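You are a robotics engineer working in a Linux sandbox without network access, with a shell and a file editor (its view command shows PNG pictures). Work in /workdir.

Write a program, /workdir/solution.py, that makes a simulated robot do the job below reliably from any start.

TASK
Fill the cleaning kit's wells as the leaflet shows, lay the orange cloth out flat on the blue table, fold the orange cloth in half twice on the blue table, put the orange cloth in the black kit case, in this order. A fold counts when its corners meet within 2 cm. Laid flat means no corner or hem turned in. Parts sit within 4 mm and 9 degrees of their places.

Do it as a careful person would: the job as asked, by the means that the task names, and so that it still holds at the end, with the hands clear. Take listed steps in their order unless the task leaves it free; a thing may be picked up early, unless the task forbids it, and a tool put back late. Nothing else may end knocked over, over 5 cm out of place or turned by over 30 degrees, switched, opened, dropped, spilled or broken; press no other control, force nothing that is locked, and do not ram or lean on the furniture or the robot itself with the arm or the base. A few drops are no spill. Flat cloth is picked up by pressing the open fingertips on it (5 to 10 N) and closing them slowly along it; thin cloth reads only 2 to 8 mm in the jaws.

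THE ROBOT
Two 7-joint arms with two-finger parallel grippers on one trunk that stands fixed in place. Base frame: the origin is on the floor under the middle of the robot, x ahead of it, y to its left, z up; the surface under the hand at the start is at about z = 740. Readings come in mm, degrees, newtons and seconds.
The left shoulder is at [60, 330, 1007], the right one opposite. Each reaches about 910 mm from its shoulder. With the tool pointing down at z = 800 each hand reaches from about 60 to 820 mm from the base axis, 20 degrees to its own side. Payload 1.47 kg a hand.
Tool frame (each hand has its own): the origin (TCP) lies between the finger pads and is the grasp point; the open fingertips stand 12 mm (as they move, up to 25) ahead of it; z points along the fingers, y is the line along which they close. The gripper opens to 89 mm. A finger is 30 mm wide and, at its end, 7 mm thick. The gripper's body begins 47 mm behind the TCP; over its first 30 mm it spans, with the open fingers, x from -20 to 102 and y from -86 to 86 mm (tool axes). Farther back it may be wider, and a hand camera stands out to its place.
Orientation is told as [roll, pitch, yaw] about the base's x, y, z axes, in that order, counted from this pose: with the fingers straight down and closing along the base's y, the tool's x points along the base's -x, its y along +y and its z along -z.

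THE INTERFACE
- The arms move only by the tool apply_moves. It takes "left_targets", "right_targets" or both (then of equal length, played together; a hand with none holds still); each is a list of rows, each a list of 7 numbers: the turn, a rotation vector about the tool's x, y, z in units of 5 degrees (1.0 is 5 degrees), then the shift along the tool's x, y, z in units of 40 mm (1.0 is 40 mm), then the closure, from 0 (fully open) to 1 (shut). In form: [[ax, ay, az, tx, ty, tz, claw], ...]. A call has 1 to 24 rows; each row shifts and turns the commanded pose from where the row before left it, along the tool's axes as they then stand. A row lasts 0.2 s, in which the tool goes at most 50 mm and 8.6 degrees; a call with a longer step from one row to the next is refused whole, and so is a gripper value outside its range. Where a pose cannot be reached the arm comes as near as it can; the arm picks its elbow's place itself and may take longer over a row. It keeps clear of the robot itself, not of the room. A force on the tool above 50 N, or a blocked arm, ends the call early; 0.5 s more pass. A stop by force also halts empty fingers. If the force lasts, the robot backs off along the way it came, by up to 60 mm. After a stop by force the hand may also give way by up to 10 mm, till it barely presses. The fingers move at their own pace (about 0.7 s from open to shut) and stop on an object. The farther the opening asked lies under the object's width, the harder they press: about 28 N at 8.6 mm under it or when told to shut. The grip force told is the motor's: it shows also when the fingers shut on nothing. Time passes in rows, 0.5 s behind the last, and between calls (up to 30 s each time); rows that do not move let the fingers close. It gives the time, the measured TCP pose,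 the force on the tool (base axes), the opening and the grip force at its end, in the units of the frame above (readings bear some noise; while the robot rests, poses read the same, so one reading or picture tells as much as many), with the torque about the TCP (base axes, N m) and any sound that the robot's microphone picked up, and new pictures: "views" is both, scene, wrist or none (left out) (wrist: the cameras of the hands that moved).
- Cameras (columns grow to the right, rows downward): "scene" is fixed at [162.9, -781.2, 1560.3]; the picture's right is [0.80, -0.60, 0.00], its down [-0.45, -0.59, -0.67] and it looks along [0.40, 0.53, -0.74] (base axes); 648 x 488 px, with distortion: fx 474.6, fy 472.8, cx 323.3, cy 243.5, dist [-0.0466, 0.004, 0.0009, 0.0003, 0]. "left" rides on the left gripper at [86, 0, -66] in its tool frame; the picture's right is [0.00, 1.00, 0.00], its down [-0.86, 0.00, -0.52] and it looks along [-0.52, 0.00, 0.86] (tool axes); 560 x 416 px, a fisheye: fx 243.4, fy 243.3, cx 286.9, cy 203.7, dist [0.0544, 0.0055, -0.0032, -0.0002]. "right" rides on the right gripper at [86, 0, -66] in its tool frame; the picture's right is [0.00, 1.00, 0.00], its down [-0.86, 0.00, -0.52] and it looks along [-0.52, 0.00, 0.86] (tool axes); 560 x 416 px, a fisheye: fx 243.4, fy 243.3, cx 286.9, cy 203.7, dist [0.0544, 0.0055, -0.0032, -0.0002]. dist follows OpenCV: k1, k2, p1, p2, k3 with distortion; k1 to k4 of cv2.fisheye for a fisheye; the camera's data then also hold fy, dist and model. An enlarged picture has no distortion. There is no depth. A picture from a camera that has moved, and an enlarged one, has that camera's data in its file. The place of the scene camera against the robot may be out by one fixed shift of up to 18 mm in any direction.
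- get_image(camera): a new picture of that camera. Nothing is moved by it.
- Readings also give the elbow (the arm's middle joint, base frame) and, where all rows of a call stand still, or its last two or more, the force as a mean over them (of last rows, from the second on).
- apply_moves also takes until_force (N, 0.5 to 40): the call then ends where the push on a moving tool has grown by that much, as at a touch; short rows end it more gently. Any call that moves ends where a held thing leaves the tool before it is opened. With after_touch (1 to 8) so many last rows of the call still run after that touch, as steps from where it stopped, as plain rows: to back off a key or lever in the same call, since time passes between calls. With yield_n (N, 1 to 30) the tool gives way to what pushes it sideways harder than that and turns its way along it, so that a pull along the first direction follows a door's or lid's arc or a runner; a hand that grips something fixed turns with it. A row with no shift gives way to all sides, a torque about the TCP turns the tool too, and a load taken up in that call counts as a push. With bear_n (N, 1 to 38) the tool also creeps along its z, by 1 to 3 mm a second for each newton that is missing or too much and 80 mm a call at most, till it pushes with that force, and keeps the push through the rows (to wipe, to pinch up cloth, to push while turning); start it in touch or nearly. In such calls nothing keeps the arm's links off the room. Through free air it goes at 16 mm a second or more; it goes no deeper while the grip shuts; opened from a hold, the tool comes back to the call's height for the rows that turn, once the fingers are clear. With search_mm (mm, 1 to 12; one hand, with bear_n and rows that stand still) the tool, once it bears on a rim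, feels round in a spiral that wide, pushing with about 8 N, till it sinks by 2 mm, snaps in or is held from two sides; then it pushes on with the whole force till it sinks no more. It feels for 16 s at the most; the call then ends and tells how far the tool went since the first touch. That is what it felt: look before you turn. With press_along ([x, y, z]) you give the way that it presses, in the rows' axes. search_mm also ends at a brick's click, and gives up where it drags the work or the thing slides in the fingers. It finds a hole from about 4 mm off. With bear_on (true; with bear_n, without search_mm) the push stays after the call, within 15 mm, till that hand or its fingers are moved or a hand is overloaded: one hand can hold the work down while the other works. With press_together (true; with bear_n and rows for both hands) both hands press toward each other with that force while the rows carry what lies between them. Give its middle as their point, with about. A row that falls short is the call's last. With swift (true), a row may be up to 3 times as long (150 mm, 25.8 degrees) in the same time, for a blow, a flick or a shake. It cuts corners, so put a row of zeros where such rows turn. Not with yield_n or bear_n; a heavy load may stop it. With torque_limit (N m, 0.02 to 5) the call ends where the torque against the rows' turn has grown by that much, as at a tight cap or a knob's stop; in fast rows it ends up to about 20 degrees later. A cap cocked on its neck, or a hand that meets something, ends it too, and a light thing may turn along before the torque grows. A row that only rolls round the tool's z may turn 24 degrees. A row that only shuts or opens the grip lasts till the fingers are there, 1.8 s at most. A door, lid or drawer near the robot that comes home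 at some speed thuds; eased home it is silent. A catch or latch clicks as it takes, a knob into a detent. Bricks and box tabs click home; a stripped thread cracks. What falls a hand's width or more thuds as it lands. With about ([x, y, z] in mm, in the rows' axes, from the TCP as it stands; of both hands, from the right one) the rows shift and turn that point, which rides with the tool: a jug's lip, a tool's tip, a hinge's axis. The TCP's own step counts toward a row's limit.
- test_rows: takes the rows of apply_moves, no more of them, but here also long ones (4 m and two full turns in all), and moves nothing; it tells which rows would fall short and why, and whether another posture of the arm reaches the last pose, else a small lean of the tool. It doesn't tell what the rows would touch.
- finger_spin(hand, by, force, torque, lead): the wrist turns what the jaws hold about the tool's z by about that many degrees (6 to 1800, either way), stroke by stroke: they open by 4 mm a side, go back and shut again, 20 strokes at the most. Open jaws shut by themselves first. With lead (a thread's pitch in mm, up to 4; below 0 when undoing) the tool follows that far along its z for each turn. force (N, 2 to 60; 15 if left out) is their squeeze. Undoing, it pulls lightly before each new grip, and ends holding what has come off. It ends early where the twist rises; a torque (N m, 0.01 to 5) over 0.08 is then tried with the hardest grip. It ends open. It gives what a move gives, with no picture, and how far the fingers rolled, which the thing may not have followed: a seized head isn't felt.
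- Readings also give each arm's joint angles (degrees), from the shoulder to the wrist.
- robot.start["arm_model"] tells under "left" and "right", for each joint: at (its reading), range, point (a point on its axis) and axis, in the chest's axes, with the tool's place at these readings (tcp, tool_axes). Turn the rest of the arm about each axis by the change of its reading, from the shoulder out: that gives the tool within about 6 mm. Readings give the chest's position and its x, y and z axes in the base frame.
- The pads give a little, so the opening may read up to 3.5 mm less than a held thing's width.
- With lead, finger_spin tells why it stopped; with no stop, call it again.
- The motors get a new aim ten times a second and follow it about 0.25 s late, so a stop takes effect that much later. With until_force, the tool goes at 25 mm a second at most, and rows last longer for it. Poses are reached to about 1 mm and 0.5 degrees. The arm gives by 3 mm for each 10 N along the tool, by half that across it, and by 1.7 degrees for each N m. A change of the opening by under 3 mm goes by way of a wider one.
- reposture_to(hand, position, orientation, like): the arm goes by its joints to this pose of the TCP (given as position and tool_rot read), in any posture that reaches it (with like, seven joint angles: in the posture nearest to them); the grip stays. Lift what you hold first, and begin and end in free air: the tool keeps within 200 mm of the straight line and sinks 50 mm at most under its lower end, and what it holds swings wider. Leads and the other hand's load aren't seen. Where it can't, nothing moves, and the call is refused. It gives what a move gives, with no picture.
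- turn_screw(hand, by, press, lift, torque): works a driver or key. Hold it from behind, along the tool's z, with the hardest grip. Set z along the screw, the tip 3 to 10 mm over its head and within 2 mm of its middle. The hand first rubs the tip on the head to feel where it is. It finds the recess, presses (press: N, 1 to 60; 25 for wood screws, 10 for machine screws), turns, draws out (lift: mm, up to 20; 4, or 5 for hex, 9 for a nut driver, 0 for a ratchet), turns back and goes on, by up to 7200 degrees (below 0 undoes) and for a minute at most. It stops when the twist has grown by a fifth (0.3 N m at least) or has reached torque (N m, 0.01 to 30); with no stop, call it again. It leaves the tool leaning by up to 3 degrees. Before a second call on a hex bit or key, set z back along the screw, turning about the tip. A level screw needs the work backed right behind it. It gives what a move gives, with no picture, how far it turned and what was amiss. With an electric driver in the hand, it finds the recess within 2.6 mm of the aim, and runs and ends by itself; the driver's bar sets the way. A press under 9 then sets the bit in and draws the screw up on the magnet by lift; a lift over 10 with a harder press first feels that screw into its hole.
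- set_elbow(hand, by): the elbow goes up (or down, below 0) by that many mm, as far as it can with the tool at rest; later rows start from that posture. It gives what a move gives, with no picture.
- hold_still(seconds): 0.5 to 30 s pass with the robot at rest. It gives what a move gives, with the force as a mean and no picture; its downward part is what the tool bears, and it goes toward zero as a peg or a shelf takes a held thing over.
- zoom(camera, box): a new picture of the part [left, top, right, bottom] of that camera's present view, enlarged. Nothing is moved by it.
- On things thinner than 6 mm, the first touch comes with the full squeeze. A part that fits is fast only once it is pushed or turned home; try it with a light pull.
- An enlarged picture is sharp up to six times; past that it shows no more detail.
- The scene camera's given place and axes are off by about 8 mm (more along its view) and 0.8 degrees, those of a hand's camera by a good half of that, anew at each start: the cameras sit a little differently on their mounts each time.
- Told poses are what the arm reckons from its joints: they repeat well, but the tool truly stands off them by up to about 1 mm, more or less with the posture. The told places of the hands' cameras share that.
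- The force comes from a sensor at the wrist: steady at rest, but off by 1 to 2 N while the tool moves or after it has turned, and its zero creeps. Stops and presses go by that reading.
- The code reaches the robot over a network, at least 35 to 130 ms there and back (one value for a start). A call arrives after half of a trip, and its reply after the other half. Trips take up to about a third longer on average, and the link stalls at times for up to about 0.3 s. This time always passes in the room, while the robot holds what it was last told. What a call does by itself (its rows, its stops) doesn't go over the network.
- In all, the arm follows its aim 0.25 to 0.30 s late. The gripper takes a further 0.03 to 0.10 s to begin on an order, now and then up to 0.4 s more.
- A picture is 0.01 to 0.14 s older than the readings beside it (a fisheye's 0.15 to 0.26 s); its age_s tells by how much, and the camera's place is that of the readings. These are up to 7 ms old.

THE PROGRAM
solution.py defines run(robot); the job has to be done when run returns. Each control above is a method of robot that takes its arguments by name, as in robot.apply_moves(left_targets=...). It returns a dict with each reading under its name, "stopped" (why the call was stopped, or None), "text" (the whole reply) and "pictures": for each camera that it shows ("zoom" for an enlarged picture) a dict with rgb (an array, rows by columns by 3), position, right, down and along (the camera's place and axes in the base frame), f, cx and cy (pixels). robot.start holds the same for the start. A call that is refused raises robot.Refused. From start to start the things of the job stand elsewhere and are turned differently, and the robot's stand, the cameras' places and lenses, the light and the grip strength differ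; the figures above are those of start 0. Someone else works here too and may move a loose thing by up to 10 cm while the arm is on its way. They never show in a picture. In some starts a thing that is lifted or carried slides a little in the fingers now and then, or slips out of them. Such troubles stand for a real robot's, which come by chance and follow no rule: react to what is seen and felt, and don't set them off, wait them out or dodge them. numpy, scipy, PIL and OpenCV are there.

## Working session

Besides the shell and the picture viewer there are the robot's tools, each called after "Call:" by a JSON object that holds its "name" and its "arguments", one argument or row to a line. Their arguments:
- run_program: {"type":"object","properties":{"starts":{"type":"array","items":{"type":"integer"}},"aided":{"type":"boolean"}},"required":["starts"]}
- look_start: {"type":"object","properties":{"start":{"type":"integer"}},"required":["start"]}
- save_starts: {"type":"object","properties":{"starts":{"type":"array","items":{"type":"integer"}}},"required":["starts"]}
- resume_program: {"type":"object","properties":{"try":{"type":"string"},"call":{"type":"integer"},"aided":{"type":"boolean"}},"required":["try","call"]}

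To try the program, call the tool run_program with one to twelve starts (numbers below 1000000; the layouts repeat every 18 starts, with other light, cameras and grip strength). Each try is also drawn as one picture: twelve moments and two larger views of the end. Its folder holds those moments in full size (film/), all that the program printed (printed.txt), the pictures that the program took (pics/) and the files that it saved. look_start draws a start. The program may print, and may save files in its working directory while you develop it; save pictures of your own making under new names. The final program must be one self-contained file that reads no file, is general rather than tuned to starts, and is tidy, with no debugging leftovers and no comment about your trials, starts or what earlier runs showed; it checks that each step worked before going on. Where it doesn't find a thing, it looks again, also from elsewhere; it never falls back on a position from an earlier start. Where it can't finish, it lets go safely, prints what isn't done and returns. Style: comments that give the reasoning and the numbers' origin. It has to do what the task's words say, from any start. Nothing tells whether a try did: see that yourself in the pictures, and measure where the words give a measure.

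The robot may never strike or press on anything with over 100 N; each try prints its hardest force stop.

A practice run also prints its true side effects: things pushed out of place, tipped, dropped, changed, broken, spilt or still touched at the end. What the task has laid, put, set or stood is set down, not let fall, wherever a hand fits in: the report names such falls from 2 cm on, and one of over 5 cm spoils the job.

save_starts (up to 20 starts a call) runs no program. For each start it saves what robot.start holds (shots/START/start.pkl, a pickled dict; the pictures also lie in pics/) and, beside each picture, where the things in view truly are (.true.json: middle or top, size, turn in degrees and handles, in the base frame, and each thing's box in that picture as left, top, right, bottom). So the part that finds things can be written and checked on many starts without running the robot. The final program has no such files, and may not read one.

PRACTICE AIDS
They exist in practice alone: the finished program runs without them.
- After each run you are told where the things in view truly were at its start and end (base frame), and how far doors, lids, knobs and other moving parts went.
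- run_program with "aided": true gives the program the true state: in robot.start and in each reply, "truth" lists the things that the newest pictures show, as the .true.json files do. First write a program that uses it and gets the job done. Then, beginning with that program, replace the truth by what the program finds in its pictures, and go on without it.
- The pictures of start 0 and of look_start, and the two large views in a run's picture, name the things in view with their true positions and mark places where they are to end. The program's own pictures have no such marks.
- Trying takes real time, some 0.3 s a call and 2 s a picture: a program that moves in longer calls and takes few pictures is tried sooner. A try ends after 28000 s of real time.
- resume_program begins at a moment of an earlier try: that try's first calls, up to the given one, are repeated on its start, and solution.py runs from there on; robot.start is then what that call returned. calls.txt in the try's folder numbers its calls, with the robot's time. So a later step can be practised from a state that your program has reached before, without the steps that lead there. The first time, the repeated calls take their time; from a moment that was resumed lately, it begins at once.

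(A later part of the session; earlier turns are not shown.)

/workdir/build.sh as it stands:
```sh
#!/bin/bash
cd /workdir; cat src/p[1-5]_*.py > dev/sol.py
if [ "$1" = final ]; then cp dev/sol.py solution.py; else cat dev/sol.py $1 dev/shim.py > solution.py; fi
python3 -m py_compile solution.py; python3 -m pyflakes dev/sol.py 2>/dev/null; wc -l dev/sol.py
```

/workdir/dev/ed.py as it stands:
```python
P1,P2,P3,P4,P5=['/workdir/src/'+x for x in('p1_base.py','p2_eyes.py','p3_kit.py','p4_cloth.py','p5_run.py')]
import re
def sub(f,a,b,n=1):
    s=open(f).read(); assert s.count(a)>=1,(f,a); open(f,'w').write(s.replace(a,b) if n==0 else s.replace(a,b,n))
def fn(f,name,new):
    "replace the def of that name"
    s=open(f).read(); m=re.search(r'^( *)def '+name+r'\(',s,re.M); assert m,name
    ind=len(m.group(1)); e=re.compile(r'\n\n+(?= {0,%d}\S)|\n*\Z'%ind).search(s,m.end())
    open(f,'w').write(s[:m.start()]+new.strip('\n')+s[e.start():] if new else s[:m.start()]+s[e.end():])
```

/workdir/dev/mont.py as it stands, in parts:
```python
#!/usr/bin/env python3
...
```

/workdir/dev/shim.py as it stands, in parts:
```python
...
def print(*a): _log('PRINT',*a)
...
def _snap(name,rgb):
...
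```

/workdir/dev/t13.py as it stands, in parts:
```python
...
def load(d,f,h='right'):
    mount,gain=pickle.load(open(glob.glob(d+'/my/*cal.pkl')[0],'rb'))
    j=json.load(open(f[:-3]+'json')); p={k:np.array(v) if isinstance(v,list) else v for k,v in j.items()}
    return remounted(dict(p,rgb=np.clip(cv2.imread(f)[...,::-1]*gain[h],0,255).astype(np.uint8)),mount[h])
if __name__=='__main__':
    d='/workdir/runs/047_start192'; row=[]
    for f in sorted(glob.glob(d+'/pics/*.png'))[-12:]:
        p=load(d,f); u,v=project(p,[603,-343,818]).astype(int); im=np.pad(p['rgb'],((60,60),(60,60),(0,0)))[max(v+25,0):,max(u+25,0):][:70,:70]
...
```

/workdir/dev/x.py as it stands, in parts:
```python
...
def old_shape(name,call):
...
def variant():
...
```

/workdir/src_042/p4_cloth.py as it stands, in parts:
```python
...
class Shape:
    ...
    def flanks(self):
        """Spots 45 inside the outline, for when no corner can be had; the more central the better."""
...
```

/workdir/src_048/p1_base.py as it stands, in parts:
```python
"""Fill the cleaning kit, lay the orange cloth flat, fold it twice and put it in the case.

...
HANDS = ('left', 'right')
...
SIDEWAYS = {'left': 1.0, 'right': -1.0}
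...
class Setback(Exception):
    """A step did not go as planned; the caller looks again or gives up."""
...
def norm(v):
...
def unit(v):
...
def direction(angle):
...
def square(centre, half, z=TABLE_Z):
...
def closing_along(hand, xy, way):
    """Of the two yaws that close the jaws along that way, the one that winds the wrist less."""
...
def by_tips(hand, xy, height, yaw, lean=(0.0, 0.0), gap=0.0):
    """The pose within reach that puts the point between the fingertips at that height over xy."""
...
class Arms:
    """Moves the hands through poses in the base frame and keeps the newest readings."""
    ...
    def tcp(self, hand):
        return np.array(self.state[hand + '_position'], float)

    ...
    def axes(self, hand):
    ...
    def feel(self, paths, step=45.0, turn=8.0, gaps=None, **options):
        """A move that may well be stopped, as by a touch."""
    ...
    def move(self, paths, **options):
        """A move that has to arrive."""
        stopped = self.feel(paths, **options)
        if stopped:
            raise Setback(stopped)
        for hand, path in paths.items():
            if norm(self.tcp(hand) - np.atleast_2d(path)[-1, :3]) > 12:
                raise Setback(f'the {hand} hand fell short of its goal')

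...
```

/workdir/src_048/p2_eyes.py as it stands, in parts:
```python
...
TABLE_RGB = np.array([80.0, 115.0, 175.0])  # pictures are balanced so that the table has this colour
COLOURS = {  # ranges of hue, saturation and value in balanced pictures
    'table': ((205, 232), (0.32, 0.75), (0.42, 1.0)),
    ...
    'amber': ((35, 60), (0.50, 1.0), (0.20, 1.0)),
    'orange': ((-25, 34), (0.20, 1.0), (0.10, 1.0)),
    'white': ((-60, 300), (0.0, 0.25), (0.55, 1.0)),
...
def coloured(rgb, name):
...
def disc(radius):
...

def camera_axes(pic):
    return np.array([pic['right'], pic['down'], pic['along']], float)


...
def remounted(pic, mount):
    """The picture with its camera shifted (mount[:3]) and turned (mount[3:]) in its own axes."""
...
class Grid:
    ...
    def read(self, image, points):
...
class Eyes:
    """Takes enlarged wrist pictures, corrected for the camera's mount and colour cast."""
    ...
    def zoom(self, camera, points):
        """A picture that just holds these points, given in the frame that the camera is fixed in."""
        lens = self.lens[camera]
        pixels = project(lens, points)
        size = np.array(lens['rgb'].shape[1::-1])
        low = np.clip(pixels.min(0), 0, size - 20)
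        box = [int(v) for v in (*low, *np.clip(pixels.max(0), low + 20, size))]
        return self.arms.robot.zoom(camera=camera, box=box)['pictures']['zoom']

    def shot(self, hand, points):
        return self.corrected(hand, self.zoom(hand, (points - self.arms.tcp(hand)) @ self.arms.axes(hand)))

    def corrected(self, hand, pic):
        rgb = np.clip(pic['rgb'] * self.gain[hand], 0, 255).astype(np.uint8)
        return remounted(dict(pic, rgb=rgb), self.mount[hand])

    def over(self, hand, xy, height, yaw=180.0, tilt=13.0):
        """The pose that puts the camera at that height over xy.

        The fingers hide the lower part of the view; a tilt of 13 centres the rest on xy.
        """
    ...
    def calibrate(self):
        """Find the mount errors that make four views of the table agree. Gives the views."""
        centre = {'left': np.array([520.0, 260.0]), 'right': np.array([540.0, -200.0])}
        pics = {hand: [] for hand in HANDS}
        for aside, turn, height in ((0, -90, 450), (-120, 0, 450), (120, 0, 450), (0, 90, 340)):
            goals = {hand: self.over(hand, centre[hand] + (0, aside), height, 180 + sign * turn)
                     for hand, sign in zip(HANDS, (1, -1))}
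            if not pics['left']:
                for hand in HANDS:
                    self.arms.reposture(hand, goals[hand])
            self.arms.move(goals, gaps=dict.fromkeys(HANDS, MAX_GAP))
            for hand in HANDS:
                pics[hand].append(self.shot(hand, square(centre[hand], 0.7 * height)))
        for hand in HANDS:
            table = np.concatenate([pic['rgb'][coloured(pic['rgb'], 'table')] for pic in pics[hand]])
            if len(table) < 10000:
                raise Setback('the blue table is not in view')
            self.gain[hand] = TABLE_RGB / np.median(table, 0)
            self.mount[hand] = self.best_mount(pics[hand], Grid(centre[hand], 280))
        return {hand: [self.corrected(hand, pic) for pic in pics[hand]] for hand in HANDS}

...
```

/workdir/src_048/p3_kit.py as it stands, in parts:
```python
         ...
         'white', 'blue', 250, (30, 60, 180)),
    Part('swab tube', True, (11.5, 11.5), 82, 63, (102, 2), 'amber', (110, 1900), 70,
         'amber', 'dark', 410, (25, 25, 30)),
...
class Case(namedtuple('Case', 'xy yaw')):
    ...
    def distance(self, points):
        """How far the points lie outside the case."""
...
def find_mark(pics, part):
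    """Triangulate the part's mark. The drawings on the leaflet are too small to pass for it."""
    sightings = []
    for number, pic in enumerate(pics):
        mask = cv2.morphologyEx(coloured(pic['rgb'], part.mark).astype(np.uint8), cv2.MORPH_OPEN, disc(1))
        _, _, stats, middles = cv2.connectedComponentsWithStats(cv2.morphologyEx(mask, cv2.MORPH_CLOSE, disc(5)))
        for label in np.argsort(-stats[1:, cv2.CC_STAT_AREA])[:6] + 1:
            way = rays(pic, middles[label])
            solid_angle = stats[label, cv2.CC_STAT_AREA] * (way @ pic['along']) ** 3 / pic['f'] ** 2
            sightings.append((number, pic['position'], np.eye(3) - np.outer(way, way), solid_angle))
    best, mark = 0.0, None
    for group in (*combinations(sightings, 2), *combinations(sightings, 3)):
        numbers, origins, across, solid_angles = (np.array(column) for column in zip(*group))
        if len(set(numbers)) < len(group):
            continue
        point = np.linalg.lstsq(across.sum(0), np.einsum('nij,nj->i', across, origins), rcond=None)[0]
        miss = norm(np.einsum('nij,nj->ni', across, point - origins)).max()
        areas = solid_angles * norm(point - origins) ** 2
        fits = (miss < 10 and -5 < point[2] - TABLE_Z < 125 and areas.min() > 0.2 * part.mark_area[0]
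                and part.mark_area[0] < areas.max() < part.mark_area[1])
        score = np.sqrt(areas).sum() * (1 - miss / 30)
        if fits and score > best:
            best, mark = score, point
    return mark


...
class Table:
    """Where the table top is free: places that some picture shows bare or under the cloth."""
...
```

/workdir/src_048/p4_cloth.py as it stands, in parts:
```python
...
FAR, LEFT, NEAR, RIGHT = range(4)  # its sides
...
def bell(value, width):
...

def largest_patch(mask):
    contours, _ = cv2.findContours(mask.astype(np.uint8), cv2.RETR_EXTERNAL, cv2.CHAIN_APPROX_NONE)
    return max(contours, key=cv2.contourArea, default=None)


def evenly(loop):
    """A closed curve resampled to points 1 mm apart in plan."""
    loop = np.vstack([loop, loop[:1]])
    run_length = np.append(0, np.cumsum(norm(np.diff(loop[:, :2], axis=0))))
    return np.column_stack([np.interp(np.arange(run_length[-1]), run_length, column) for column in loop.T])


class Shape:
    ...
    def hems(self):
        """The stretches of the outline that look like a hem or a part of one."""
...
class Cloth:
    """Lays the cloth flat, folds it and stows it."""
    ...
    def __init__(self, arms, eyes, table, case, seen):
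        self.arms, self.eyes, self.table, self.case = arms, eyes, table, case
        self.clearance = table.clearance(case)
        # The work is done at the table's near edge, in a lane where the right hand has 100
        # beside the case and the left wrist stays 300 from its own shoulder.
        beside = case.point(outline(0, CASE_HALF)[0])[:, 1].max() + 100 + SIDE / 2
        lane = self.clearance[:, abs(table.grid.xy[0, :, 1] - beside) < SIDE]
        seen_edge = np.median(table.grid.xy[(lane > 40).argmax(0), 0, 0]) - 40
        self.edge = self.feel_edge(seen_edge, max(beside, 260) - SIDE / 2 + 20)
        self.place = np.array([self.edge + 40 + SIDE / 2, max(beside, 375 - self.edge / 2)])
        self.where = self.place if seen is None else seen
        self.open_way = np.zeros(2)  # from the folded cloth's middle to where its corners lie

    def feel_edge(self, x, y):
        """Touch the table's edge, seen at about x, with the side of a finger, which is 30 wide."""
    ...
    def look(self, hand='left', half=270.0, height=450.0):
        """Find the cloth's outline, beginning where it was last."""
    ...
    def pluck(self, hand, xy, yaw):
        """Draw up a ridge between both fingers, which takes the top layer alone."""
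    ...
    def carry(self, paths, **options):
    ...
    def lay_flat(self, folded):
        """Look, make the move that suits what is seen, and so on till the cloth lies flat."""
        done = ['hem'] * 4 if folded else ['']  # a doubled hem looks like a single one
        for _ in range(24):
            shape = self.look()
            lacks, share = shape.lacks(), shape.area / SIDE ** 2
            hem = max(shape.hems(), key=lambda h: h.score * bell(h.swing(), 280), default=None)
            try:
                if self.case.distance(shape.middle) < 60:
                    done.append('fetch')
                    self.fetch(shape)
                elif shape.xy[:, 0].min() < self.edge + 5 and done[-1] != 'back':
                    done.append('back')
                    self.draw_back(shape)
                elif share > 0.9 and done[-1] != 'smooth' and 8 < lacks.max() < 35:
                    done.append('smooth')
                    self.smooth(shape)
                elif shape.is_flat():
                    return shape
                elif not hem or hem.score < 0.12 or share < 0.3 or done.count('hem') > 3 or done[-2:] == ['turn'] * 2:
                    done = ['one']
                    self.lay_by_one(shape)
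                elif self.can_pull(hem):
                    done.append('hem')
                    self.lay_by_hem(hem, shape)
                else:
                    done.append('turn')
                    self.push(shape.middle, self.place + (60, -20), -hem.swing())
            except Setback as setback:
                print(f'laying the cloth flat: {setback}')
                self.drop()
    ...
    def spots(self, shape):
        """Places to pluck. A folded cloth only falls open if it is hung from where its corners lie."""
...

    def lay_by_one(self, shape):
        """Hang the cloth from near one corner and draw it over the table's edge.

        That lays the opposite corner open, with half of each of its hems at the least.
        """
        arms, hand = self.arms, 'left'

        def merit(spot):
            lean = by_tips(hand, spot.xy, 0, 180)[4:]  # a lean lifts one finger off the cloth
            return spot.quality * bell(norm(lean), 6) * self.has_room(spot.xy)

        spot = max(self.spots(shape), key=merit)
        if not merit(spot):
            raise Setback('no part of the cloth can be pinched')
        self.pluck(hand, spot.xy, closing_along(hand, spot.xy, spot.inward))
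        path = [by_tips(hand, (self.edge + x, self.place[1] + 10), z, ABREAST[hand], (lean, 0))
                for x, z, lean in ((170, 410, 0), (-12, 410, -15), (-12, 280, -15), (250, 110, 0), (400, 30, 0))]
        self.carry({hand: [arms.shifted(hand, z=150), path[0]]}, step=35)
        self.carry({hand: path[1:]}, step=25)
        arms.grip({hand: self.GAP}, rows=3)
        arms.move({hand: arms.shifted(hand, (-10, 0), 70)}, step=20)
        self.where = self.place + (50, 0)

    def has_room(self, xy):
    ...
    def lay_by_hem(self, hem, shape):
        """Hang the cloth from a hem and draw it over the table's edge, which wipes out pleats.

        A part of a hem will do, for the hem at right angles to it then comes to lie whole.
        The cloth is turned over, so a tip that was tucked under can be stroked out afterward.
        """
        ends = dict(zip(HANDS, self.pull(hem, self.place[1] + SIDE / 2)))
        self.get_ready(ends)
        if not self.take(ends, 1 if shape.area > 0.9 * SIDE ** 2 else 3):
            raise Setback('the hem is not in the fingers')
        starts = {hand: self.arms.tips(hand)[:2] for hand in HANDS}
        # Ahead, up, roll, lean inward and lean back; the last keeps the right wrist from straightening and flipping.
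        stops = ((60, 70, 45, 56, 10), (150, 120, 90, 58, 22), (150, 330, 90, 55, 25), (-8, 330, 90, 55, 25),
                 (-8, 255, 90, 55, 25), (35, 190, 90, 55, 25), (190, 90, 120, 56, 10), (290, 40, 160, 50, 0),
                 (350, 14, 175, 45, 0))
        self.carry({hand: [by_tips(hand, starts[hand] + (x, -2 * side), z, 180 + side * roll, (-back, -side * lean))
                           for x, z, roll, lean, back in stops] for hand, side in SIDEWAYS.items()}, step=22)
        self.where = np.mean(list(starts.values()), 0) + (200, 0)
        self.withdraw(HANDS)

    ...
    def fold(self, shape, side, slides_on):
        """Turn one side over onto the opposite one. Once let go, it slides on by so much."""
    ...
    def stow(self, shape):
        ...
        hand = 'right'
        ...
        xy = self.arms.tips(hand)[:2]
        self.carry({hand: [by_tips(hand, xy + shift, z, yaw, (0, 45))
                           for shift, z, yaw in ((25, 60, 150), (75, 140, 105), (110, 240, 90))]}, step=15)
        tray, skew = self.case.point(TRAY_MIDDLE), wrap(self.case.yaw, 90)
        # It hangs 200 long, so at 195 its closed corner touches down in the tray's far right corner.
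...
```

View /workdir/pics/a.png

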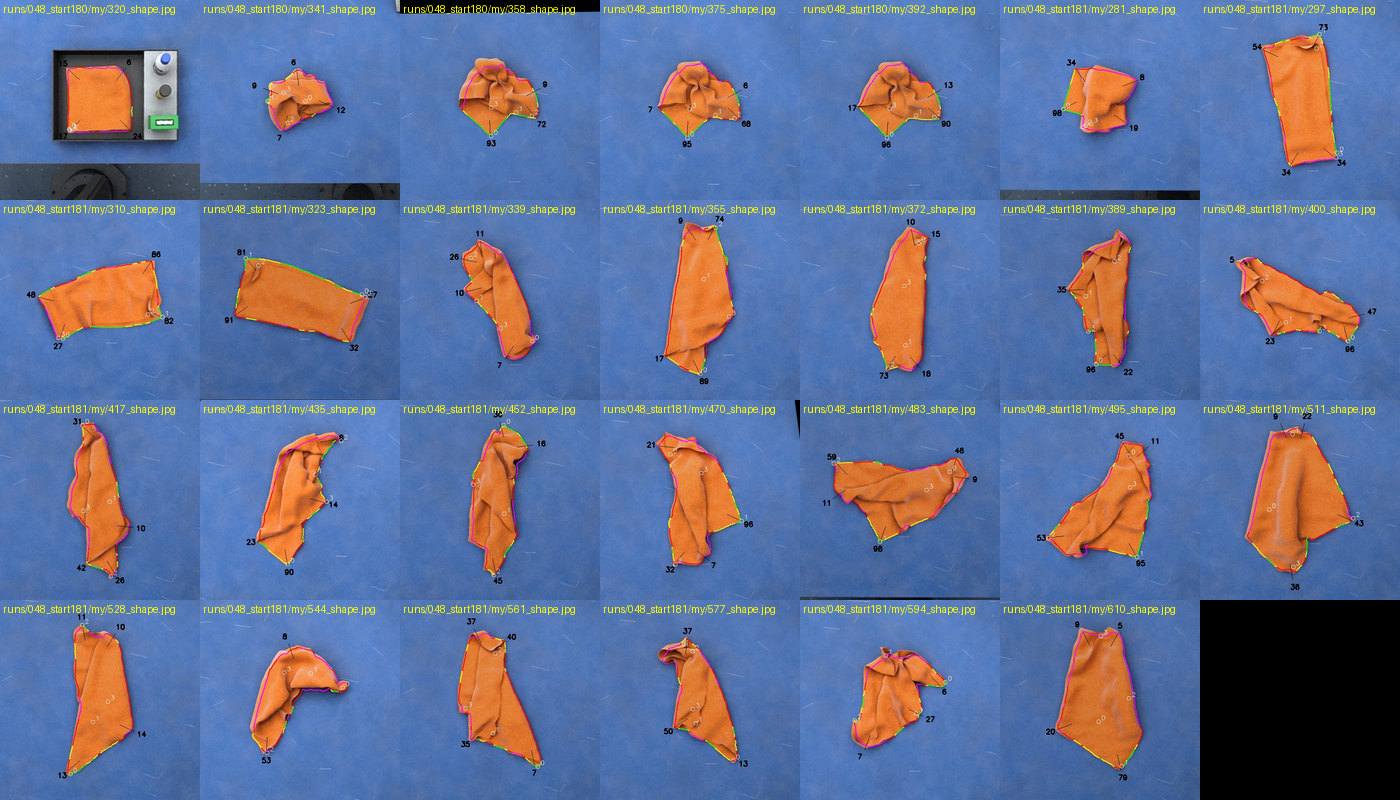

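```bash
cd /workdir && grep -h -B1 -A1 "no longer\|left the\|leaves\|slip" runs/048_start{187,189,192,196,194}/log.txt | grep -v "^--\|SURVEY\|TOP" | sed -E 's/ J\[[^]]*\]//g; s/, /,/g; s/\|(solv|swab|reel|black)[^|]*//g' | cut -c1-330 | head -24
```

```text
590 1347.5 lay_flat>lay_by_hem>take  l[262,336,771][45,0,180] g88.8 F[-6,1,-3] r[262,154,771][-45,0,-180] g88.8 F[0,0,1]   |orange ([258,357,734,276,376,752,258,106,767,267,118,753],0.48)
591 1353.7 lay_flat>lay_by_hem>take  l[263,373,761][45,0,-180] g3.6 F[-6,2,-3] r[263,116,761][-45,0,180] g3.1 F[1,1,2] ['stopped in row 24 (left hand): the held thing left the tool']  |orange ([255,357,745,278,374,763,257,104,773,268,116,760],0.48)
PRINT laying the cloth flat: stopped in row 24 (left hand): the held thing left the tool; the commanded pose is now the measured one
592 1355.0 drop>back_out>grip  l[263,373,761][45,0,-180] g54.5 F[-6,1,-3]   |orange ([257,360,732,277,380,751,257,104,773,268,116,760],0.48)
646 1488.6 lay_flat>lay_by_hem>take  l[263,335,771][45,0,-180] g88.8 F[-6,1,-4] r[262,133,772][-45,0,180] g88.8 F[0,0,1]   |orange ([408,369,743,397,385,741,407,90,741,400,88,742],0.49)
647 1494.8 lay_flat>lay_by_hem>take  l[263,374,761][45,0,-180] g10.1 F[-6,1,-3] r[263,94,761][-45,0,-180] g4.1 F[0,0,3] ['stopped in row 24 (right hand): the held thing left the tool']  |orange ([411,369,743,399,385,741,407,91,741,400,89,742],0.49)
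PRINT laying the cloth flat: stopped in row 24 (right hand): the held thing left the tool; the commanded pose is now the measured one
648 1496.2 drop>back_out>grip  l[263,374,761][45,0,-180] g54.7 F[-6,2,-3]  
286 603.2 lay_flat>lay_by_hem>take  l[213,360,771][45,0,180] g88.7 F[0,0,0] r[214,164,771][-45,0,-180] g88.7 F[0,0,0]  
287 609.4 lay_flat>lay_by_hem>take  l[212,398,762][45,0,-180] g2.3 F[0,-1,3] r[212,126,761][-45,0,180] g3.2 F[0,0,1] ['stopped in row 24 (right hand): the held thing left the tool']  |orange ([352,118,741,355,120,743,352,400,741,326,352,743],0.48)
PRINT laying the cloth flat: stopped in row 24 (right hand): the held thing left the tool; the commanded pose is now the measured one
288 610.5 drop>back_out>grip  l[213,398,761][45,0,-180] g54.4 F[0,0,0]   |orange ([352,118,741,355,120,743,352,400,741,325,352,743],0.49)
318 671.5 lay_flat>lay_by_hem>take  l[214,360,771][45,0,-180] g88.7 F[0,0,0] r[213,173,771][-45,0,-180] g88.7 F[0,0,0]  
319 677.7 lay_flat>lay_by_hem>take  l[213,399,762][45,0,180] g5.2 F[0,0,0] r[213,135,761][-45,0,180] g3.6 F[0,0,0] ['stopped in row 24 (right hand): the held thing left the tool']  |orange ([351,123,741,354,124,743,354,402,741,325,354,743],0.47)
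PRINT laying the cloth flat: stopped in row 24 (right hand): the held thing left the tool; the commanded pose is now the measured one
320 679.1 drop>back_out>grip  l[213,399,762][45,0,180] g54.4 F[0,0,0]   |orange ([351,123,741,354,124,743,354,402,741,324,354,743],0.48)
594 1409.8 lay_flat>lay_by_hem>take  l[362,286,771][45,0,-180] g88.7 F[-1,-1,0] r[362,100,771][-45,0,180] g88.7 F[0,0,1] ['stops so far: 1,the hardest at 50 N']  |orange ([364,326,751,625,212,755,370,120,745,361,54,755],0.56)
595 1416.2 lay_flat>lay_by_hem>take  l[364,324,761][45,0,180] g4.0 F[-1,-1,0] r[362,62,761][-45,0,180] g8.8 F[0,0,0] ['stops so far: 1,the hardest at 50 N','stopped in row 24 (right hand): the held thing left the tool']  |orange ([364,323,759,625,212,755,371,115,746,364,54,764],0.57)
PRINT laying the cloth flat: stopped in row 24 (right hand): the held thing left the tool; the commanded pose is now the measured one
596 1418.0 drop>back_out>grip  l[364,324,761][45,0,180] g54.7 F[-1,-1,0] ['stops so far: 1,the hardest at 50 N']  |orange ([368,330,731,625,212,755,371,115,746,364,56,766],0.57)
285 617.7 lay_flat>lay_by_hem>take  l[263,335,771][45,0,-180] g88.3 F[0,0,0] r[263,211,771][-44,0,-180] g88.7 F[0,0,0]   |orange ([399,386,741,318,152,741,444,153,741,382,409,743],0.45)
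286 624.0 lay_flat>lay_by_hem>take  l[263,373,761][45,0,180] g3.7 F[0,0,0] r[263,174,761][-45,0,180] g2.5 F[0,0,0] ['stopped in row 24 (left hand): the held thing left the tool']  |orange ([397,389,741,309,148,741,446,153,741,381,413,743],0.45)
PRINT laying the cloth flat: stopped in row 24 (left hand): the held thing left the tool; the commanded pose is now the measured one
287 625.8 drop>back_out>grip  l[264,373,761][45,0,180] g54.9 F[0,0,0]   |orange ([397,389,741,309,148,741,446,152,741,381,413,743],0.45)
```

```bash
cd /workdir && grep -H "left the tool" runs/04[2-8]_*/log.txt | grep -v PRINT | grep -v "insert\|pick\|put_back\|stand_up" | sed -E 's/runs.//; s/.log.txt//; s/ J\[[^]]*\]//g; s/, /,/g; s/\|.*//; s/[lr]\[[-0-9,]*\]\[[-0-9,]*\]//g; s/F\[[^]]*\]//g; s/: the held thing left the tool//' | cut -c1-160
```

```text
042_start5:104 190.6 lay_flat>lay_by_one>carry   g0.0  ['stopped in row 19 (left hand)']  
042_start5:212 425.1 lay_flat>lay_by_one>release   g46.1  ['stopped in row 3 (left hand)'] 
042_start5:287 581.0 do_job>lay_flat>lay_by_two {'until_force': 2.5}  g1.5   g0.0  ['stopped in row 10 (right hand)']  
042_start9:133 246.8 lay_flat>lay_by_two>carry   g0.0   g1.7  ['stopped in row 17 (left hand)']  
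043_start5:327 693.5 do_job>stow>carry   g3.6   g0.0  ['stopped in row 10 (right hand)']  
045_start14:104 193.5 lay_flat>push>slide   g88.9  ['stopped in row 3 (left hand)']  
045_start9:118 229.4 lay_by_hem>pull>slide   g5.2   g6.7  ['stopped in row 3 (left hand)']  
046_start14:157 315.3 do_job>fold>carry   g0.0   g2.1  ['stopped in row 4 (left hand)']  
046_start5:139 277.5 lay_by_hem>pull>slide   g5.3   g6.8  ['stopped in row 3 (left hand)']  
046_start5:439 984.8 lay_flat>lay_by_hem>take   g2.4   g1.5  ['stopped in row 1 (left hand)']  
047_start189:124 244.4 lay_flat>lay_by_hem>take   g2.3   g4.0  ['stopped in row 24 (right hand)']  
047_start189:321 705.3 lay_flat>lay_by_hem>take   g4.9   g5.6  ['stopped in row 24 (left hand)']  
048_start187:591 1353.7 lay_flat>lay_by_hem>take   g3.6   g3.1  ['stopped in row 24 (left hand)']  
048_start187:647 1494.8 lay_flat>lay_by_hem>take   g10.1   g4.1  ['stopped in row 24 (right hand)']  
048_start189:287 609.4 lay_flat>lay_by_hem>take   g2.3   g3.2  ['stopped in row 24 (right hand)']  
048_start189:319 677.7 lay_flat>lay_by_hem>take   g5.2   g3.6  ['stopped in row 24 (right hand)']  
048_start192:595 1416.2 lay_flat>lay_by_hem>take   g4.0   g8.8  ['stops so far: 1,the hardest at 50 N','stopped in row 24 (right hand)']  
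048_start194:361 805.0 take_at_edge>pull>slide   g4.9   g5.9  ['stopped in row 2 (right hand)']  
048_start196:286 624.0 lay_flat>lay_by_hem>take   g3.7   g2.5  ['stopped in row 24 (left hand)']  
```

```bash
cd /workdir/dev && cat > _e.py <<'E'
from ed import *
sub(P2,"'orange': ((-25, 34), (0.20, 1.0), (0.10, 1.0)),","'orange': ((-25, 52), (0.20, 1.0), (0.10, 1.0)),  # overexposed, it turns yellow")
sub(P3,'''        mask = cv2.morphologyEx(coloured(pic['rgb'], part.mark).astype(np.uint8), cv2.MORPH_OPEN, disc(1))
''','''        mask, cloth = coloured(pic['rgb'], part.mark).astype(np.uint8), largest_patch(coloured(pic['rgb'], 'orange'))
        if cloth is not None and cv2.contourArea(cloth) > (0.16 * pic['f']) ** 2:  # 70 mm square from 450 away
            cv2.drawContours(mask, [cloth], 0, 0, -1)
        mask = cv2.morphologyEx(mask, cv2.MORPH_OPEN, disc(1))
''')
fn(P4,'largest_patch','')
sub(P2,'''def camera_axes(pic):''','''def largest_patch(mask):
    contours, _ = cv2.findContours(mask.astype(np.uint8), cv2.RETR_EXTERNAL, cv2.CHAIN_APPROX_NONE)
    return max(contours, key=cv2.contourArea, default=None)


def camera_axes(pic):''')
sub(P1,'''        stopped = self.feel(paths, **options)
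        if stopped:
            raise Setback(stopped)
        for hand, path in paths.items():
            if norm(self.tcp(hand) - np.atleast_2d(path)[-1, :3]) > 12:
''','''        goals = {hand: np.atleast_2d(path)[-1] for hand, path in paths.items()}
        empty = all(self.opening[hand] > 1 for hand in paths)
        stopped = self.feel(paths, **options)
        if empty and 'left the tool' in (stopped or ''):  # cloth that was only touched counts as held
            stopped = self.feel(goals, **options)
        if stopped:
            raise Setback(stopped)
        for hand, goal in goals.items():
            if norm(self.tcp(hand) - goal[:3]) > 12:
''')
# stow lift
sub(P4,'''        self.carry({hand: [by_tips(hand, xy + shift, z, yaw, (0, 45))
                           for shift, z, yaw in ((25, 60, 150), (75, 140, 105), (110, 240, 90))]}, step=15)
''','''        lift = ((25, 60, 30, 8), (75, 140, 75, 22), (110, 240, 90, 40))  # along the diagonal, up, roll and swing
        self.carry({hand: [by_tips(hand, xy + shift, z, 180 - roll + swing, 45 * direction(90 + swing))
                           for shift, z, roll, swing in lift]}, step=15)
''')
# centre the hem in the lane
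sub(P4,'''        self.carry({hand: [by_tips(hand, starts[hand] + (x, -2 * side), z, 180 + side * roll, (-back, -side * lean))
                           for x, z, roll, lean, back in stops] for hand, side in SIDEWAYS.items()}, step=22)
        self.where = np.mean(list(starts.values()), 0) + (200, 0)
''','''        off_lane = np.mean(list(starts.values()), 0)[1] - self.place[1]
        self.carry({hand: [by_tips(hand, starts[hand] + (x, -2 * side - off_lane * (number > 1)), z,
                                   180 + side * roll, (-back, -side * lean))
                           for number, (x, z, roll, lean, back) in enumerate(stops)]
                    for hand, side in SIDEWAYS.items()}, step=22)
        self.where = self.place
''')
sub(P4,"for _ in range(24):\n            shape = self.look()","for _ in range(60):\n            shape = self.look()")
sub(P4,'''                elif not hem or hem.score < 0.12 or share < 0.3 or done.count('hem') > 3 or done[-2:] == ['turn'] * 2:
                    done = ['one']
                    self.lay_by_one(shape)
''','''                elif not hem or hem.score < 0.12 or share < 0.3 or stuck:
                    done = ['one'] * (1 + done.count('one') * ('hem' not in done))
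                    self.lay_by_one(shape, (len(done) - 1) % 5)
''')
sub(P4,'''            try:
                if self.case.distance(shape.middle) < 60:''','''            stuck = done.count('hem') > (3 if share > 0.55 else 1) or done[-2:] == ['turn'] * 2
            try:
                if self.case.distance(shape.middle) < 60:''')
sub(P4,"def lay_by_one(self, shape):","def lay_by_one(self, shape, in_vain):")
sub(P4,'''        That lays the opposite corner open, with half of each of its hems at the least.
        """
        arms, hand = self.arms, 'left'

        def merit(spot):
            lean = by_tips(hand, spot.xy, 0, 180)[4:]  # a lean lifts one finger off the cloth
            return spot.quality * bell(norm(lean), 6) * self.has_room(spot.xy)

        spot = max(self.spots(shape), key=merit)
        if not merit(spot):
            raise Setback('no part of the cloth can be pinched')
        self.pluck(hand, spot.xy, closing_along(hand, spot.xy, spot.inward))
''','''        As a rule that lays the opposite corner open, with half of each of its hems. A cloth
        that stays rolled up does so from either end, so each try in vain favours its flanks.
        """
        arms, hand = self.arms, 'left'
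        across = np.linalg.eigh(np.cov(shape.xy.T))[1][:, 0]

        def merit(spot):
            lean = by_tips(hand, spot.xy, 0, 180)[4:]  # a lean lifts one finger off the cloth
            flank = (unit(spot.xy - shape.middle) @ across) ** 4 + 0.3 ** in_vain
            misses = sum(norm(spot.xy - xy) < 30 for xy in self.missed)
            return spot.quality * bell(norm(lean), 6) * flank * 0.1 ** misses * self.has_room(spot.xy)

        spot = max(self.spots(shape), key=merit)
        if not merit(spot):
            raise Setback('no part of the cloth can be pinched')
        self.missed.append(spot.xy)
        self.pluck(hand, spot.xy, closing_along(hand, spot.xy, spot.inward))
        self.missed.clear()
''')
sub(P4,'''        self.open_way = np.zeros(2)  # from the folded cloth's middle to where its corners lie
''','''        self.open_way = np.zeros(2)  # from the folded cloth's middle to where its corners lie
        self.missed = []  # where the fingers have closed on nothing since the cloth was last lifted
''')
E
python3 _e.py; cd ..; ./build.sh; cat dev/t15.py | cut -c1-250; sed -n 23,40p dev/x.py | cut -c1-250; cat dev/B
```

```text
1569 dev/sol.py
import sys,glob,pickle,re; sys.path.insert(0,'/workdir/dev')
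from sol import *
def shp(d,n):
    f=[f for f in sorted(glob.glob(d+'/my/*_shape.pkl')) if int(f.split('/')[-1][:3])>=n][0]
    pics,c,half,t=pickle.load(open(f,'rb')); return Shape(pics,Grid(c,half)),np.array(t['own_corners'])
j=lambda v:','.join('%3d'%round(x) for x in np.ravel(v))
for name in('fold_once','fold_again'):
  for d in sorted(sum([glob.glob('/workdir/runs/%s_start*'%a) for a in sys.argv[1:]],[])):
    on=0;drawn=None
    for l in open(d+'/log.txt'):
        w=l.split()
        if w[0].isdigit(): n=int(w[0])
        if w[0]=='STEP' and w[1]!='slide': on=w[1]==name; drawn=None
        if w[0]=='PRINT': on=0
        if w[0]=='EDGE': e=w[1]
        if w[0]=='PLACE': felt=float(w[-1])
        if on and w[0]=='DRAWN': drawn=np.array(eval(l[6:])); drawn=drawn[:,0] if drawn.ndim>1 else drawn
        if w[0]=='SHAPE':
            if on and drawn is not None:
                a,K0=shp(d,last); b,K=shp(d,n); qa,qb=a.quad(),b.quad(); o=np.argsort(K0[:,0]); top,bot=o[:2],o[2:]
                if name=='fold_once': top=top[np.argsort(-K0[top,1])]; bot=bot[np.argsort(-K0[bot,1])]; M=norm(K[top]-K[bot]).max()
                else: M=norm(K[:,None]-K).max()
                if name=='fold_again' or M>9 or abs(b.sides()[1::2]-148.5).max()>6 or b.lacks().max()>10: print(d[14:].replace('_start','/').ljust(8),'long',j(qb[::3,0]-qa[::3,0]-drawn),'excess',j(b.sides()-[norm(qa[0]-qa[3]),SIDE/2]*2),'lack',j(b.la
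                on=0
            last=n
def restore(robot,name):
    import glob
    arms=Arms(robot); eyes=Eyes(arms)
    eyes.mount,eyes.gain,free,case=_pickle.load(open(glob.glob(f'/workdir/runs/{name}/my/*ctx.pkl')[0],'rb'))
    table=Table([]); table.free=free
    return arms,eyes,Cloth(arms,eyes,table,Case(*case),np.array([500.,100.]))
def old_shape(name,call):
    pics,c,half,t=_pickle.load(open(f'/workdir/runs/{name}/my/{call:03d}_shape.pkl','rb')); return Shape(pics,Grid(c,half))
def variant():
    import fcntl
    with open('/workdir/dev/queue','r+') as f:
        fcntl.flock(f,fcntl.LOCK_EX); L=f.read().strip().split('\n'); f.seek(0); f.truncate(); f.write('\n'.join(L[1:]))
    _log('VARIANT',L[0]); return eval('dict('+L[0]+')')
#!/bin/bash
cd /workdir; cat dev/x.py $1 > dev/_e.py; ./build.sh dev/_e.py; date
```

```bash
cd /workdir && cat > dev/t17.py <<'E'
from t13 import *
for r in (192,194,197):
    d=f'/workdir/runs/048_start{r}'; fs=sorted(glob.glob(d+'/pics/*zoom*.png')) or sorted(glob.glob(d+'/pics/*.png'))
    mount,gain=pickle.load(open(glob.glob(d+'/my/*cal.pkl')[0],'rb'))
    C=[];T=[]
    for f in fs[8:200:2]:
        j=json.load(open(f[:-3]+'json'))
        if j['position'][2]>1400: continue
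        h='left' if j['position'][1]>40 else 'right'
        raw=cv2.GaussianBlur(cv2.imread(f)[...,::-1],(0,0),.8); p=load(d,f,h); o=coloured(p['rgb'],'orange'); c=largest_patch(o); m=np.zeros(o.shape,np.uint8)
        if c is not None and cv2.contourArea(c)>(0.16*p['f'])**2: cv2.drawContours(m,[c],0,1,-1)
        a=cv2.morphologyEx(coloured(p['rgb'],'amber').astype(np.uint8),cv2.MORPH_OPEN,disc(1))>0
        C+=list(raw[a&(m>0)]); T+=list(raw[a&(m==0)])
    print(r,len(fs),{h:g.round(2) for h,g in gain.items()},len(C),len(C) and np.percentile(np.array(C)[:,0],[1,5,25,50,95]),len(T),np.percentile(np.array(T)[:,0],[5,50,75,95,99]))
import pickle
for s in range(18):
    try: t=json.load(open(glob.glob(f'/workdir/shots/{s}/pics/*scene*.true.json')[0]))
    except Exception as e: print(e); continue
    t=t if isinstance(t,list) else t.get('things',t); D={x['name']:x for x in t if 'centre' in x}
    print(s,int(norm(np.subtract(D['swab tube']['centre'],D['orange cloth']['centre'])[:2])),end='; ')
E
cd dev && python3 t17.py
```

```text
192 156 {'left': array([0.71, 0.76, 0.81]), 'right': array([0.71, 0.74, 0.76])} 33010 [148. 254. 254. 255. 255.] 8373 [129. 217. 233. 246. 249.]
194 151 {'left': array([0.69, 0.75, 0.83]), 'right': array([0.62, 0.68, 0.75])} 133421 [252. 253. 254. 255. 255.] 5939 [137. 192. 253. 255. 255.]
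197 119 {'left': array([0.84, 0.86, 0.93]), 'right': array([1.01, 1.04, 1.09])} 0 0 13466 [ 88. 169. 190. 204. 209.]
0 374; 1 560; 2 579; 3 572; 4 453; 5 372; 6 495; 7 389; 8 272; 9 419; 10 385; 11 332; 12 331; 13 515; 14 594; 15 486; 16 459; 17 392; 
```

```bash
cd /workdir/dev && cat > _e.py <<'E'
from ed import *
import shutil
shutil.copy('/workdir/src_048/p3_kit.py',P3)
sub(P2,"'orange': ((-25, 52), (0.20, 1.0), (0.10, 1.0)),  # overexposed, it turns yellow","'orange': ((-25, 34), (0.20, 1.0), (0.10, 1.0)),")
fn(P2,'largest_patch','')
sub(P4,'''def evenly(loop):''','''def largest_patch(mask):
    contours, _ = cv2.findContours(mask.astype(np.uint8), cv2.RETR_EXTERNAL, cv2.CHAIN_APPROX_NONE)
    return max(contours, key=cv2.contourArea, default=None)


def evenly(loop):''')
sub(P2,'''        rgb = np.clip(pic['rgb'] * self.gain[hand], 0, 255).astype(np.uint8)
        return remounted(dict(pic, rgb=rgb), self.mount[hand])
''','''        red, green, blue = np.moveaxis(np.clip(pic['rgb'] * self.gain[hand], 0, 255), -1, 0)
        # Where red is overexposed, orange would turn yellow; there the hue is held to 30.
        glaring = cv2.blur(np.maximum(red, pic['rgb'][..., 0]), (3, 3)) > 248
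        green = np.where(glaring, np.minimum(green, (red + blue) / 2), green)
        return remounted(dict(pic, rgb=np.dstack([red, green, blue]).astype(np.uint8)), self.mount[hand])
''')
E
python3 _e.py; cd ..; ./build.sh; cd dev; python3 - <<'E'
s=open('t13.py').read()
s=s.replace("return remounted(dict(p,rgb=np.clip(cv2.imread(f)[...,::-1]*gain[h],0,255).astype(np.uint8)),mount[h])","return Eyes.corrected(type('E',(),{'gain':gain,'mount':mount}),h,dict(p,rgb=cv2.imread(f)[...,::-1].copy()))")
open('t13.py','w').write(s)
E
cat > t17.py <<'E'
from t13 import *
out=[]
for r in (192,194):
    d=f'/workdir/runs/048_start{r}'; fs=sorted(glob.glob(d+'/pics/*.png'))
    for f in fs[8:]:
        j=json.load(open(f[:-3]+'json'))
        if j['position'][2]>1400: continue
        h='left' if j['position'][1]>40 else 'right'
        raw=cv2.imread(f); p=load(d,f,h); n=((raw[...,2]>250)&(raw[...,1]>200)&(raw[...,0]<200)).mean()
        o=coloured(p['rgb'],'orange'); im=np.where(o[...,None],(255,0,255),p['rgb']).astype(np.uint8)[...,::-1]
        out.append((n,r,np.vstack([cv2.resize(raw,(230,200)),cv2.resize(im,(230,200))])))
out.sort(key=lambda t:-t[0]); sel=[o for o in out if o[1]==194][:8:2]+[o for o in out if o[1]==192][:2]
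cv2.imwrite('/workdir/pics/a.png',np.hstack([o[2] for o in sel]))
E
python3 t17.py
```

```text
1569 dev/sol.py
```

View /workdir/pics/a.png

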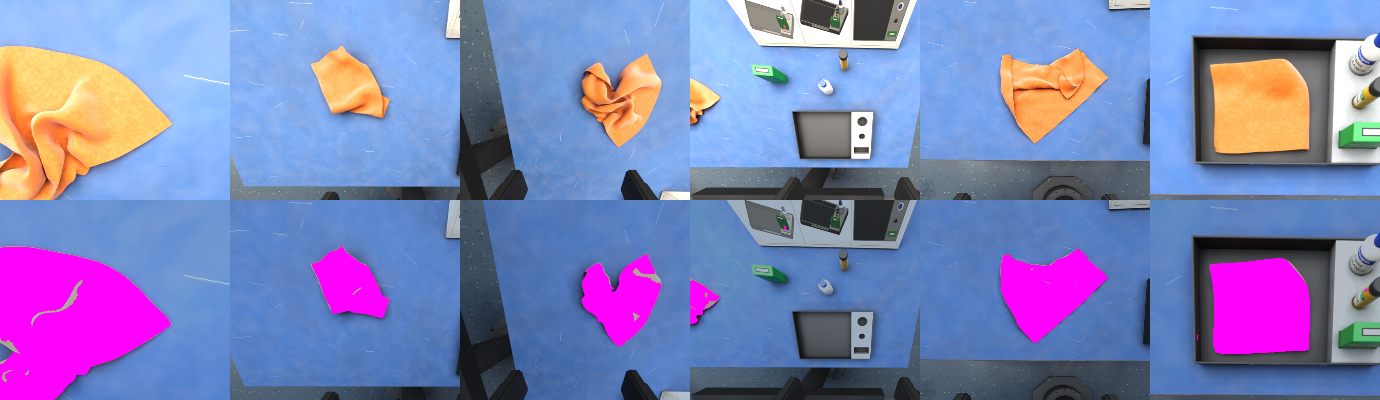

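```bash
cd /workdir/dev && cat > _e.py <<'E'
from ed import *
fn(P2,'corrected','''
    def corrected(self, hand, pic):
        rgb = np.clip(pic['rgb'] * self.gain[hand], 0, 255).astype(np.uint8)
        # Where red is overexposed, orange turns a pale yellow, whereas white can only turn bluish.
        glaring = cv2.blur(np.maximum(rgb, pic['rgb']), (3, 3))[..., 0] > 248
        rgb[glaring & (rgb[..., 2] < 0.92 * rgb[..., 0])] = CLOTH_RGB
        return remounted(dict(pic, rgb=rgb), self.mount[hand])
''')
sub(P2,"COLOURS = {","CLOTH_RGB = (220, 125, 65)\nCOLOURS = {")
E
python3 _e.py; cd ..; ./build.sh; cd dev; cat >> t17.py <<'E'
# any run: pixels painted that are not near real orange
for d in sorted(glob.glob('/workdir/runs/04[678]_start*')):
    fs=sorted(glob.glob(d+'/pics/*.png')); w=0
    for f in fs[12:40:3]:
        j=json.load(open(f[:-3]+'json'))
        if j['position'][2]>1400 or j['position'][1]>40: continue
        p=load(d,f,'right'); m=(p['rgb']==CLOTH_RGB).all(-1); c=largest_patch(coloured(p['rgb'],'orange')); m=m.astype(np.uint8)
        raw=cv2.imread(f).astype(int); pale=(raw[...,2]-raw[...,0])<45
        w=max(w,(m*pale).sum())
    if w: print(d[-12:],w,end='; ')
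E
python3 t17.py
```

```text
1570 dev/sol.py
/046_start17 16; 047_start192 21; 
```

View /workdir/pics/a.png

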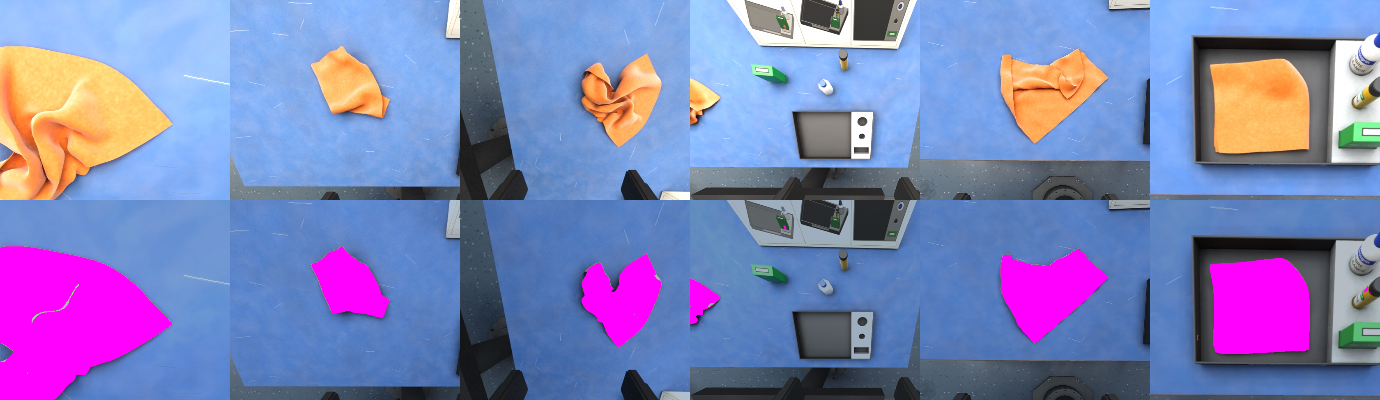

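```bash
cd /workdir/dev && cat > _e.py <<'E'
from ed import *
sub(P2,'''        """A picture that just holds these points, given in the frame that the camera is fixed in."""
        lens = self.lens[camera]
''','''        """A raw picture that just holds these points."""
        lens = self.lens[camera]
        if camera in HANDS:
            points = (points - self.arms.tcp(camera)) @ self.arms.axes(camera)
''')
sub(P2,"self.corrected(hand, self.zoom(hand, (points - self.arms.tcp(hand)) @ self.arms.axes(hand)))","self.corrected(hand, self.zoom(hand, points))")
sub(P2,"pics[hand].append(self.shot(hand, square(centre[hand], 0.7 * height)))","pics[hand].append(self.zoom(hand, square(centre[hand], 0.7 * height)))")
E
python3 _e.py; cd ..; cat >> dev/x.py <<'E'
def restore(robot,name):
    import glob
    arms=Arms(robot); eyes=Eyes(arms)
    eyes.mount,eyes.gain,free,case=_pickle.load(open(glob.glob(f'/workdir/runs/{name}/my/*ctx.pkl')[0],'rb'))
    table=Table([]); table.free=free
    edge=float([l for l in open(f'/workdir/runs/{name}/log.txt') if l.startswith('PLACE')][0].split()[-1])
    Cloth.feel_edge=lambda *a:edge
    return arms,eyes,Cloth(arms,eyes,table,Case(*case),None)
E
cat > dev/e9.py <<'E'
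def run(robot):
    V=variant(); arms,eyes,cloth=restore(robot,V['name'])
    shape=old_shape(V['name'],V['call']); cloth.where=shape.middle
    carry=Cloth.carry
    def slow(self,paths,**o):
        for i in range(0,12,2):
            _snap('film',eyes.zoom('scene',np.vstack([square(shape.middle,160,740),square(shape.middle,100,850)]))['rgb'])
            carry(self,{h:p[i:i+2] for h,p in paths.items()},**o)
        _snap('film',eyes.zoom('scene',np.vstack([square(shape.middle,160,740),square(shape.middle,100,850)]))['rgb'])
    if V.get('film'): Cloth.carry=slow
    try: cloth.fold(shape,NEAR,9)
    except Setback as e: print(e)
    _snap('film',eyes.zoom('scene',np.vstack([square(shape.middle,160,740),square(shape.middle,100,850)]))['rgb'])
E
dev/B dev/e9.py; echo "name='048_start189',call=221,film=1" > dev/queue; ls runs/048_start189/my | grep shape.pkl | tr '\n' ' ' | cut -c1-200; sed -n 219,224p runs/048_start189/calls.txt | cut -c1-100
```

```text
1572 dev/sol.py
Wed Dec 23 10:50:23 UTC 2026
098_shape.pkl 115_shape.pkl 138_shape.pkl 150_shape.pkl 175_shape.pkl 187_shape.pkl 210_shape.pkl 221_shape.pkl 242_shape.pkl 251_shape.pkl 267_shape.pkl 278_shape.pkl 299_shape.pkl 310_shape.pkl 332_
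219 459.8 s zoom
220 461.6 s apply_moves
221 461.6 s zoom
222 465.0 s reposture_to
223 467.9 s apply_moves
224 468.0 s zoom
```

Call:
{"name": "resume_program", "arguments": {
  "try": "048_start189",
  "call": 221,
  "aided": true
}}

```text
start 189: the program ran to its end; ended at 512 s after 37 calls; force stops 0; side effects: none; picture: runs/049_start189/film.png
truly, at the start (base frame, mm): solvent bottle middle [555.0, -192.0, 784.0], turned -25.0 degrees; swab tube middle [607.0, -64.0, 781.0], turned 114.0 degrees; reel cleaner middle [578.0, 102.0, 776.0], turned 12.0 degrees; orange cloth middle [485.0, 337.0, 759.0], its own corners [[421.0, 406.0, 751.0], [480.0, 346.0, 741.0], [425.0, 300.0, 745.0], [563.0, 425.0, 741.0]], 27% lying open; blue table top [580.0, 150.0, 740.0], turned -90.0 degrees; black kit case top [390.0, -104.0, 744.0], turned -90.0 degrees
truly, at the end (base frame, mm): solvent bottle middle [450.0, -242.0, 787.0], turned -70.0 degrees; swab tube middle [390.0, -243.0, 785.0], turned 38.0 degrees; reel cleaner middle [329.0, -242.0, 780.0], turned -90.0 degrees; orange cloth middle [429.0, 332.0, 744.0], its own corners [[501.0, 259.0, 743.0], [501.0, 259.0, 741.0], [493.0, 261.0, 746.0], [501.0, 268.0, 745.0]], 27% lying open; blue table top [580.0, 150.0, 740.0], turned -90.0 degrees; black kit case top [389.0, -104.0, 744.0], turned -90.0 degrees; black kit case middle [389.0, -140.0, 755.0], turned -90.0 degrees
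```

```bash
cd /workdir; python3 dev/mont.py pics/a.png 4 350 runs/049_start189/my/*film.jpg; dev/F2 fold_again '049/*'; grep PRINT runs/049_start189/log.txt
```

```text
Traceback (most recent call last):
  File "/workdir/dev/F2", line 20, in <module>
    K0=S['0']; o=np.argsort(K0[:,0]); key=(lambda i:-K0[i,1]) if sys.argv[1]=='fold_once' else (lambda i:K0[i,2])
                            ~~^^^^^
TypeError: 'NoneType' object is not subscriptable
```

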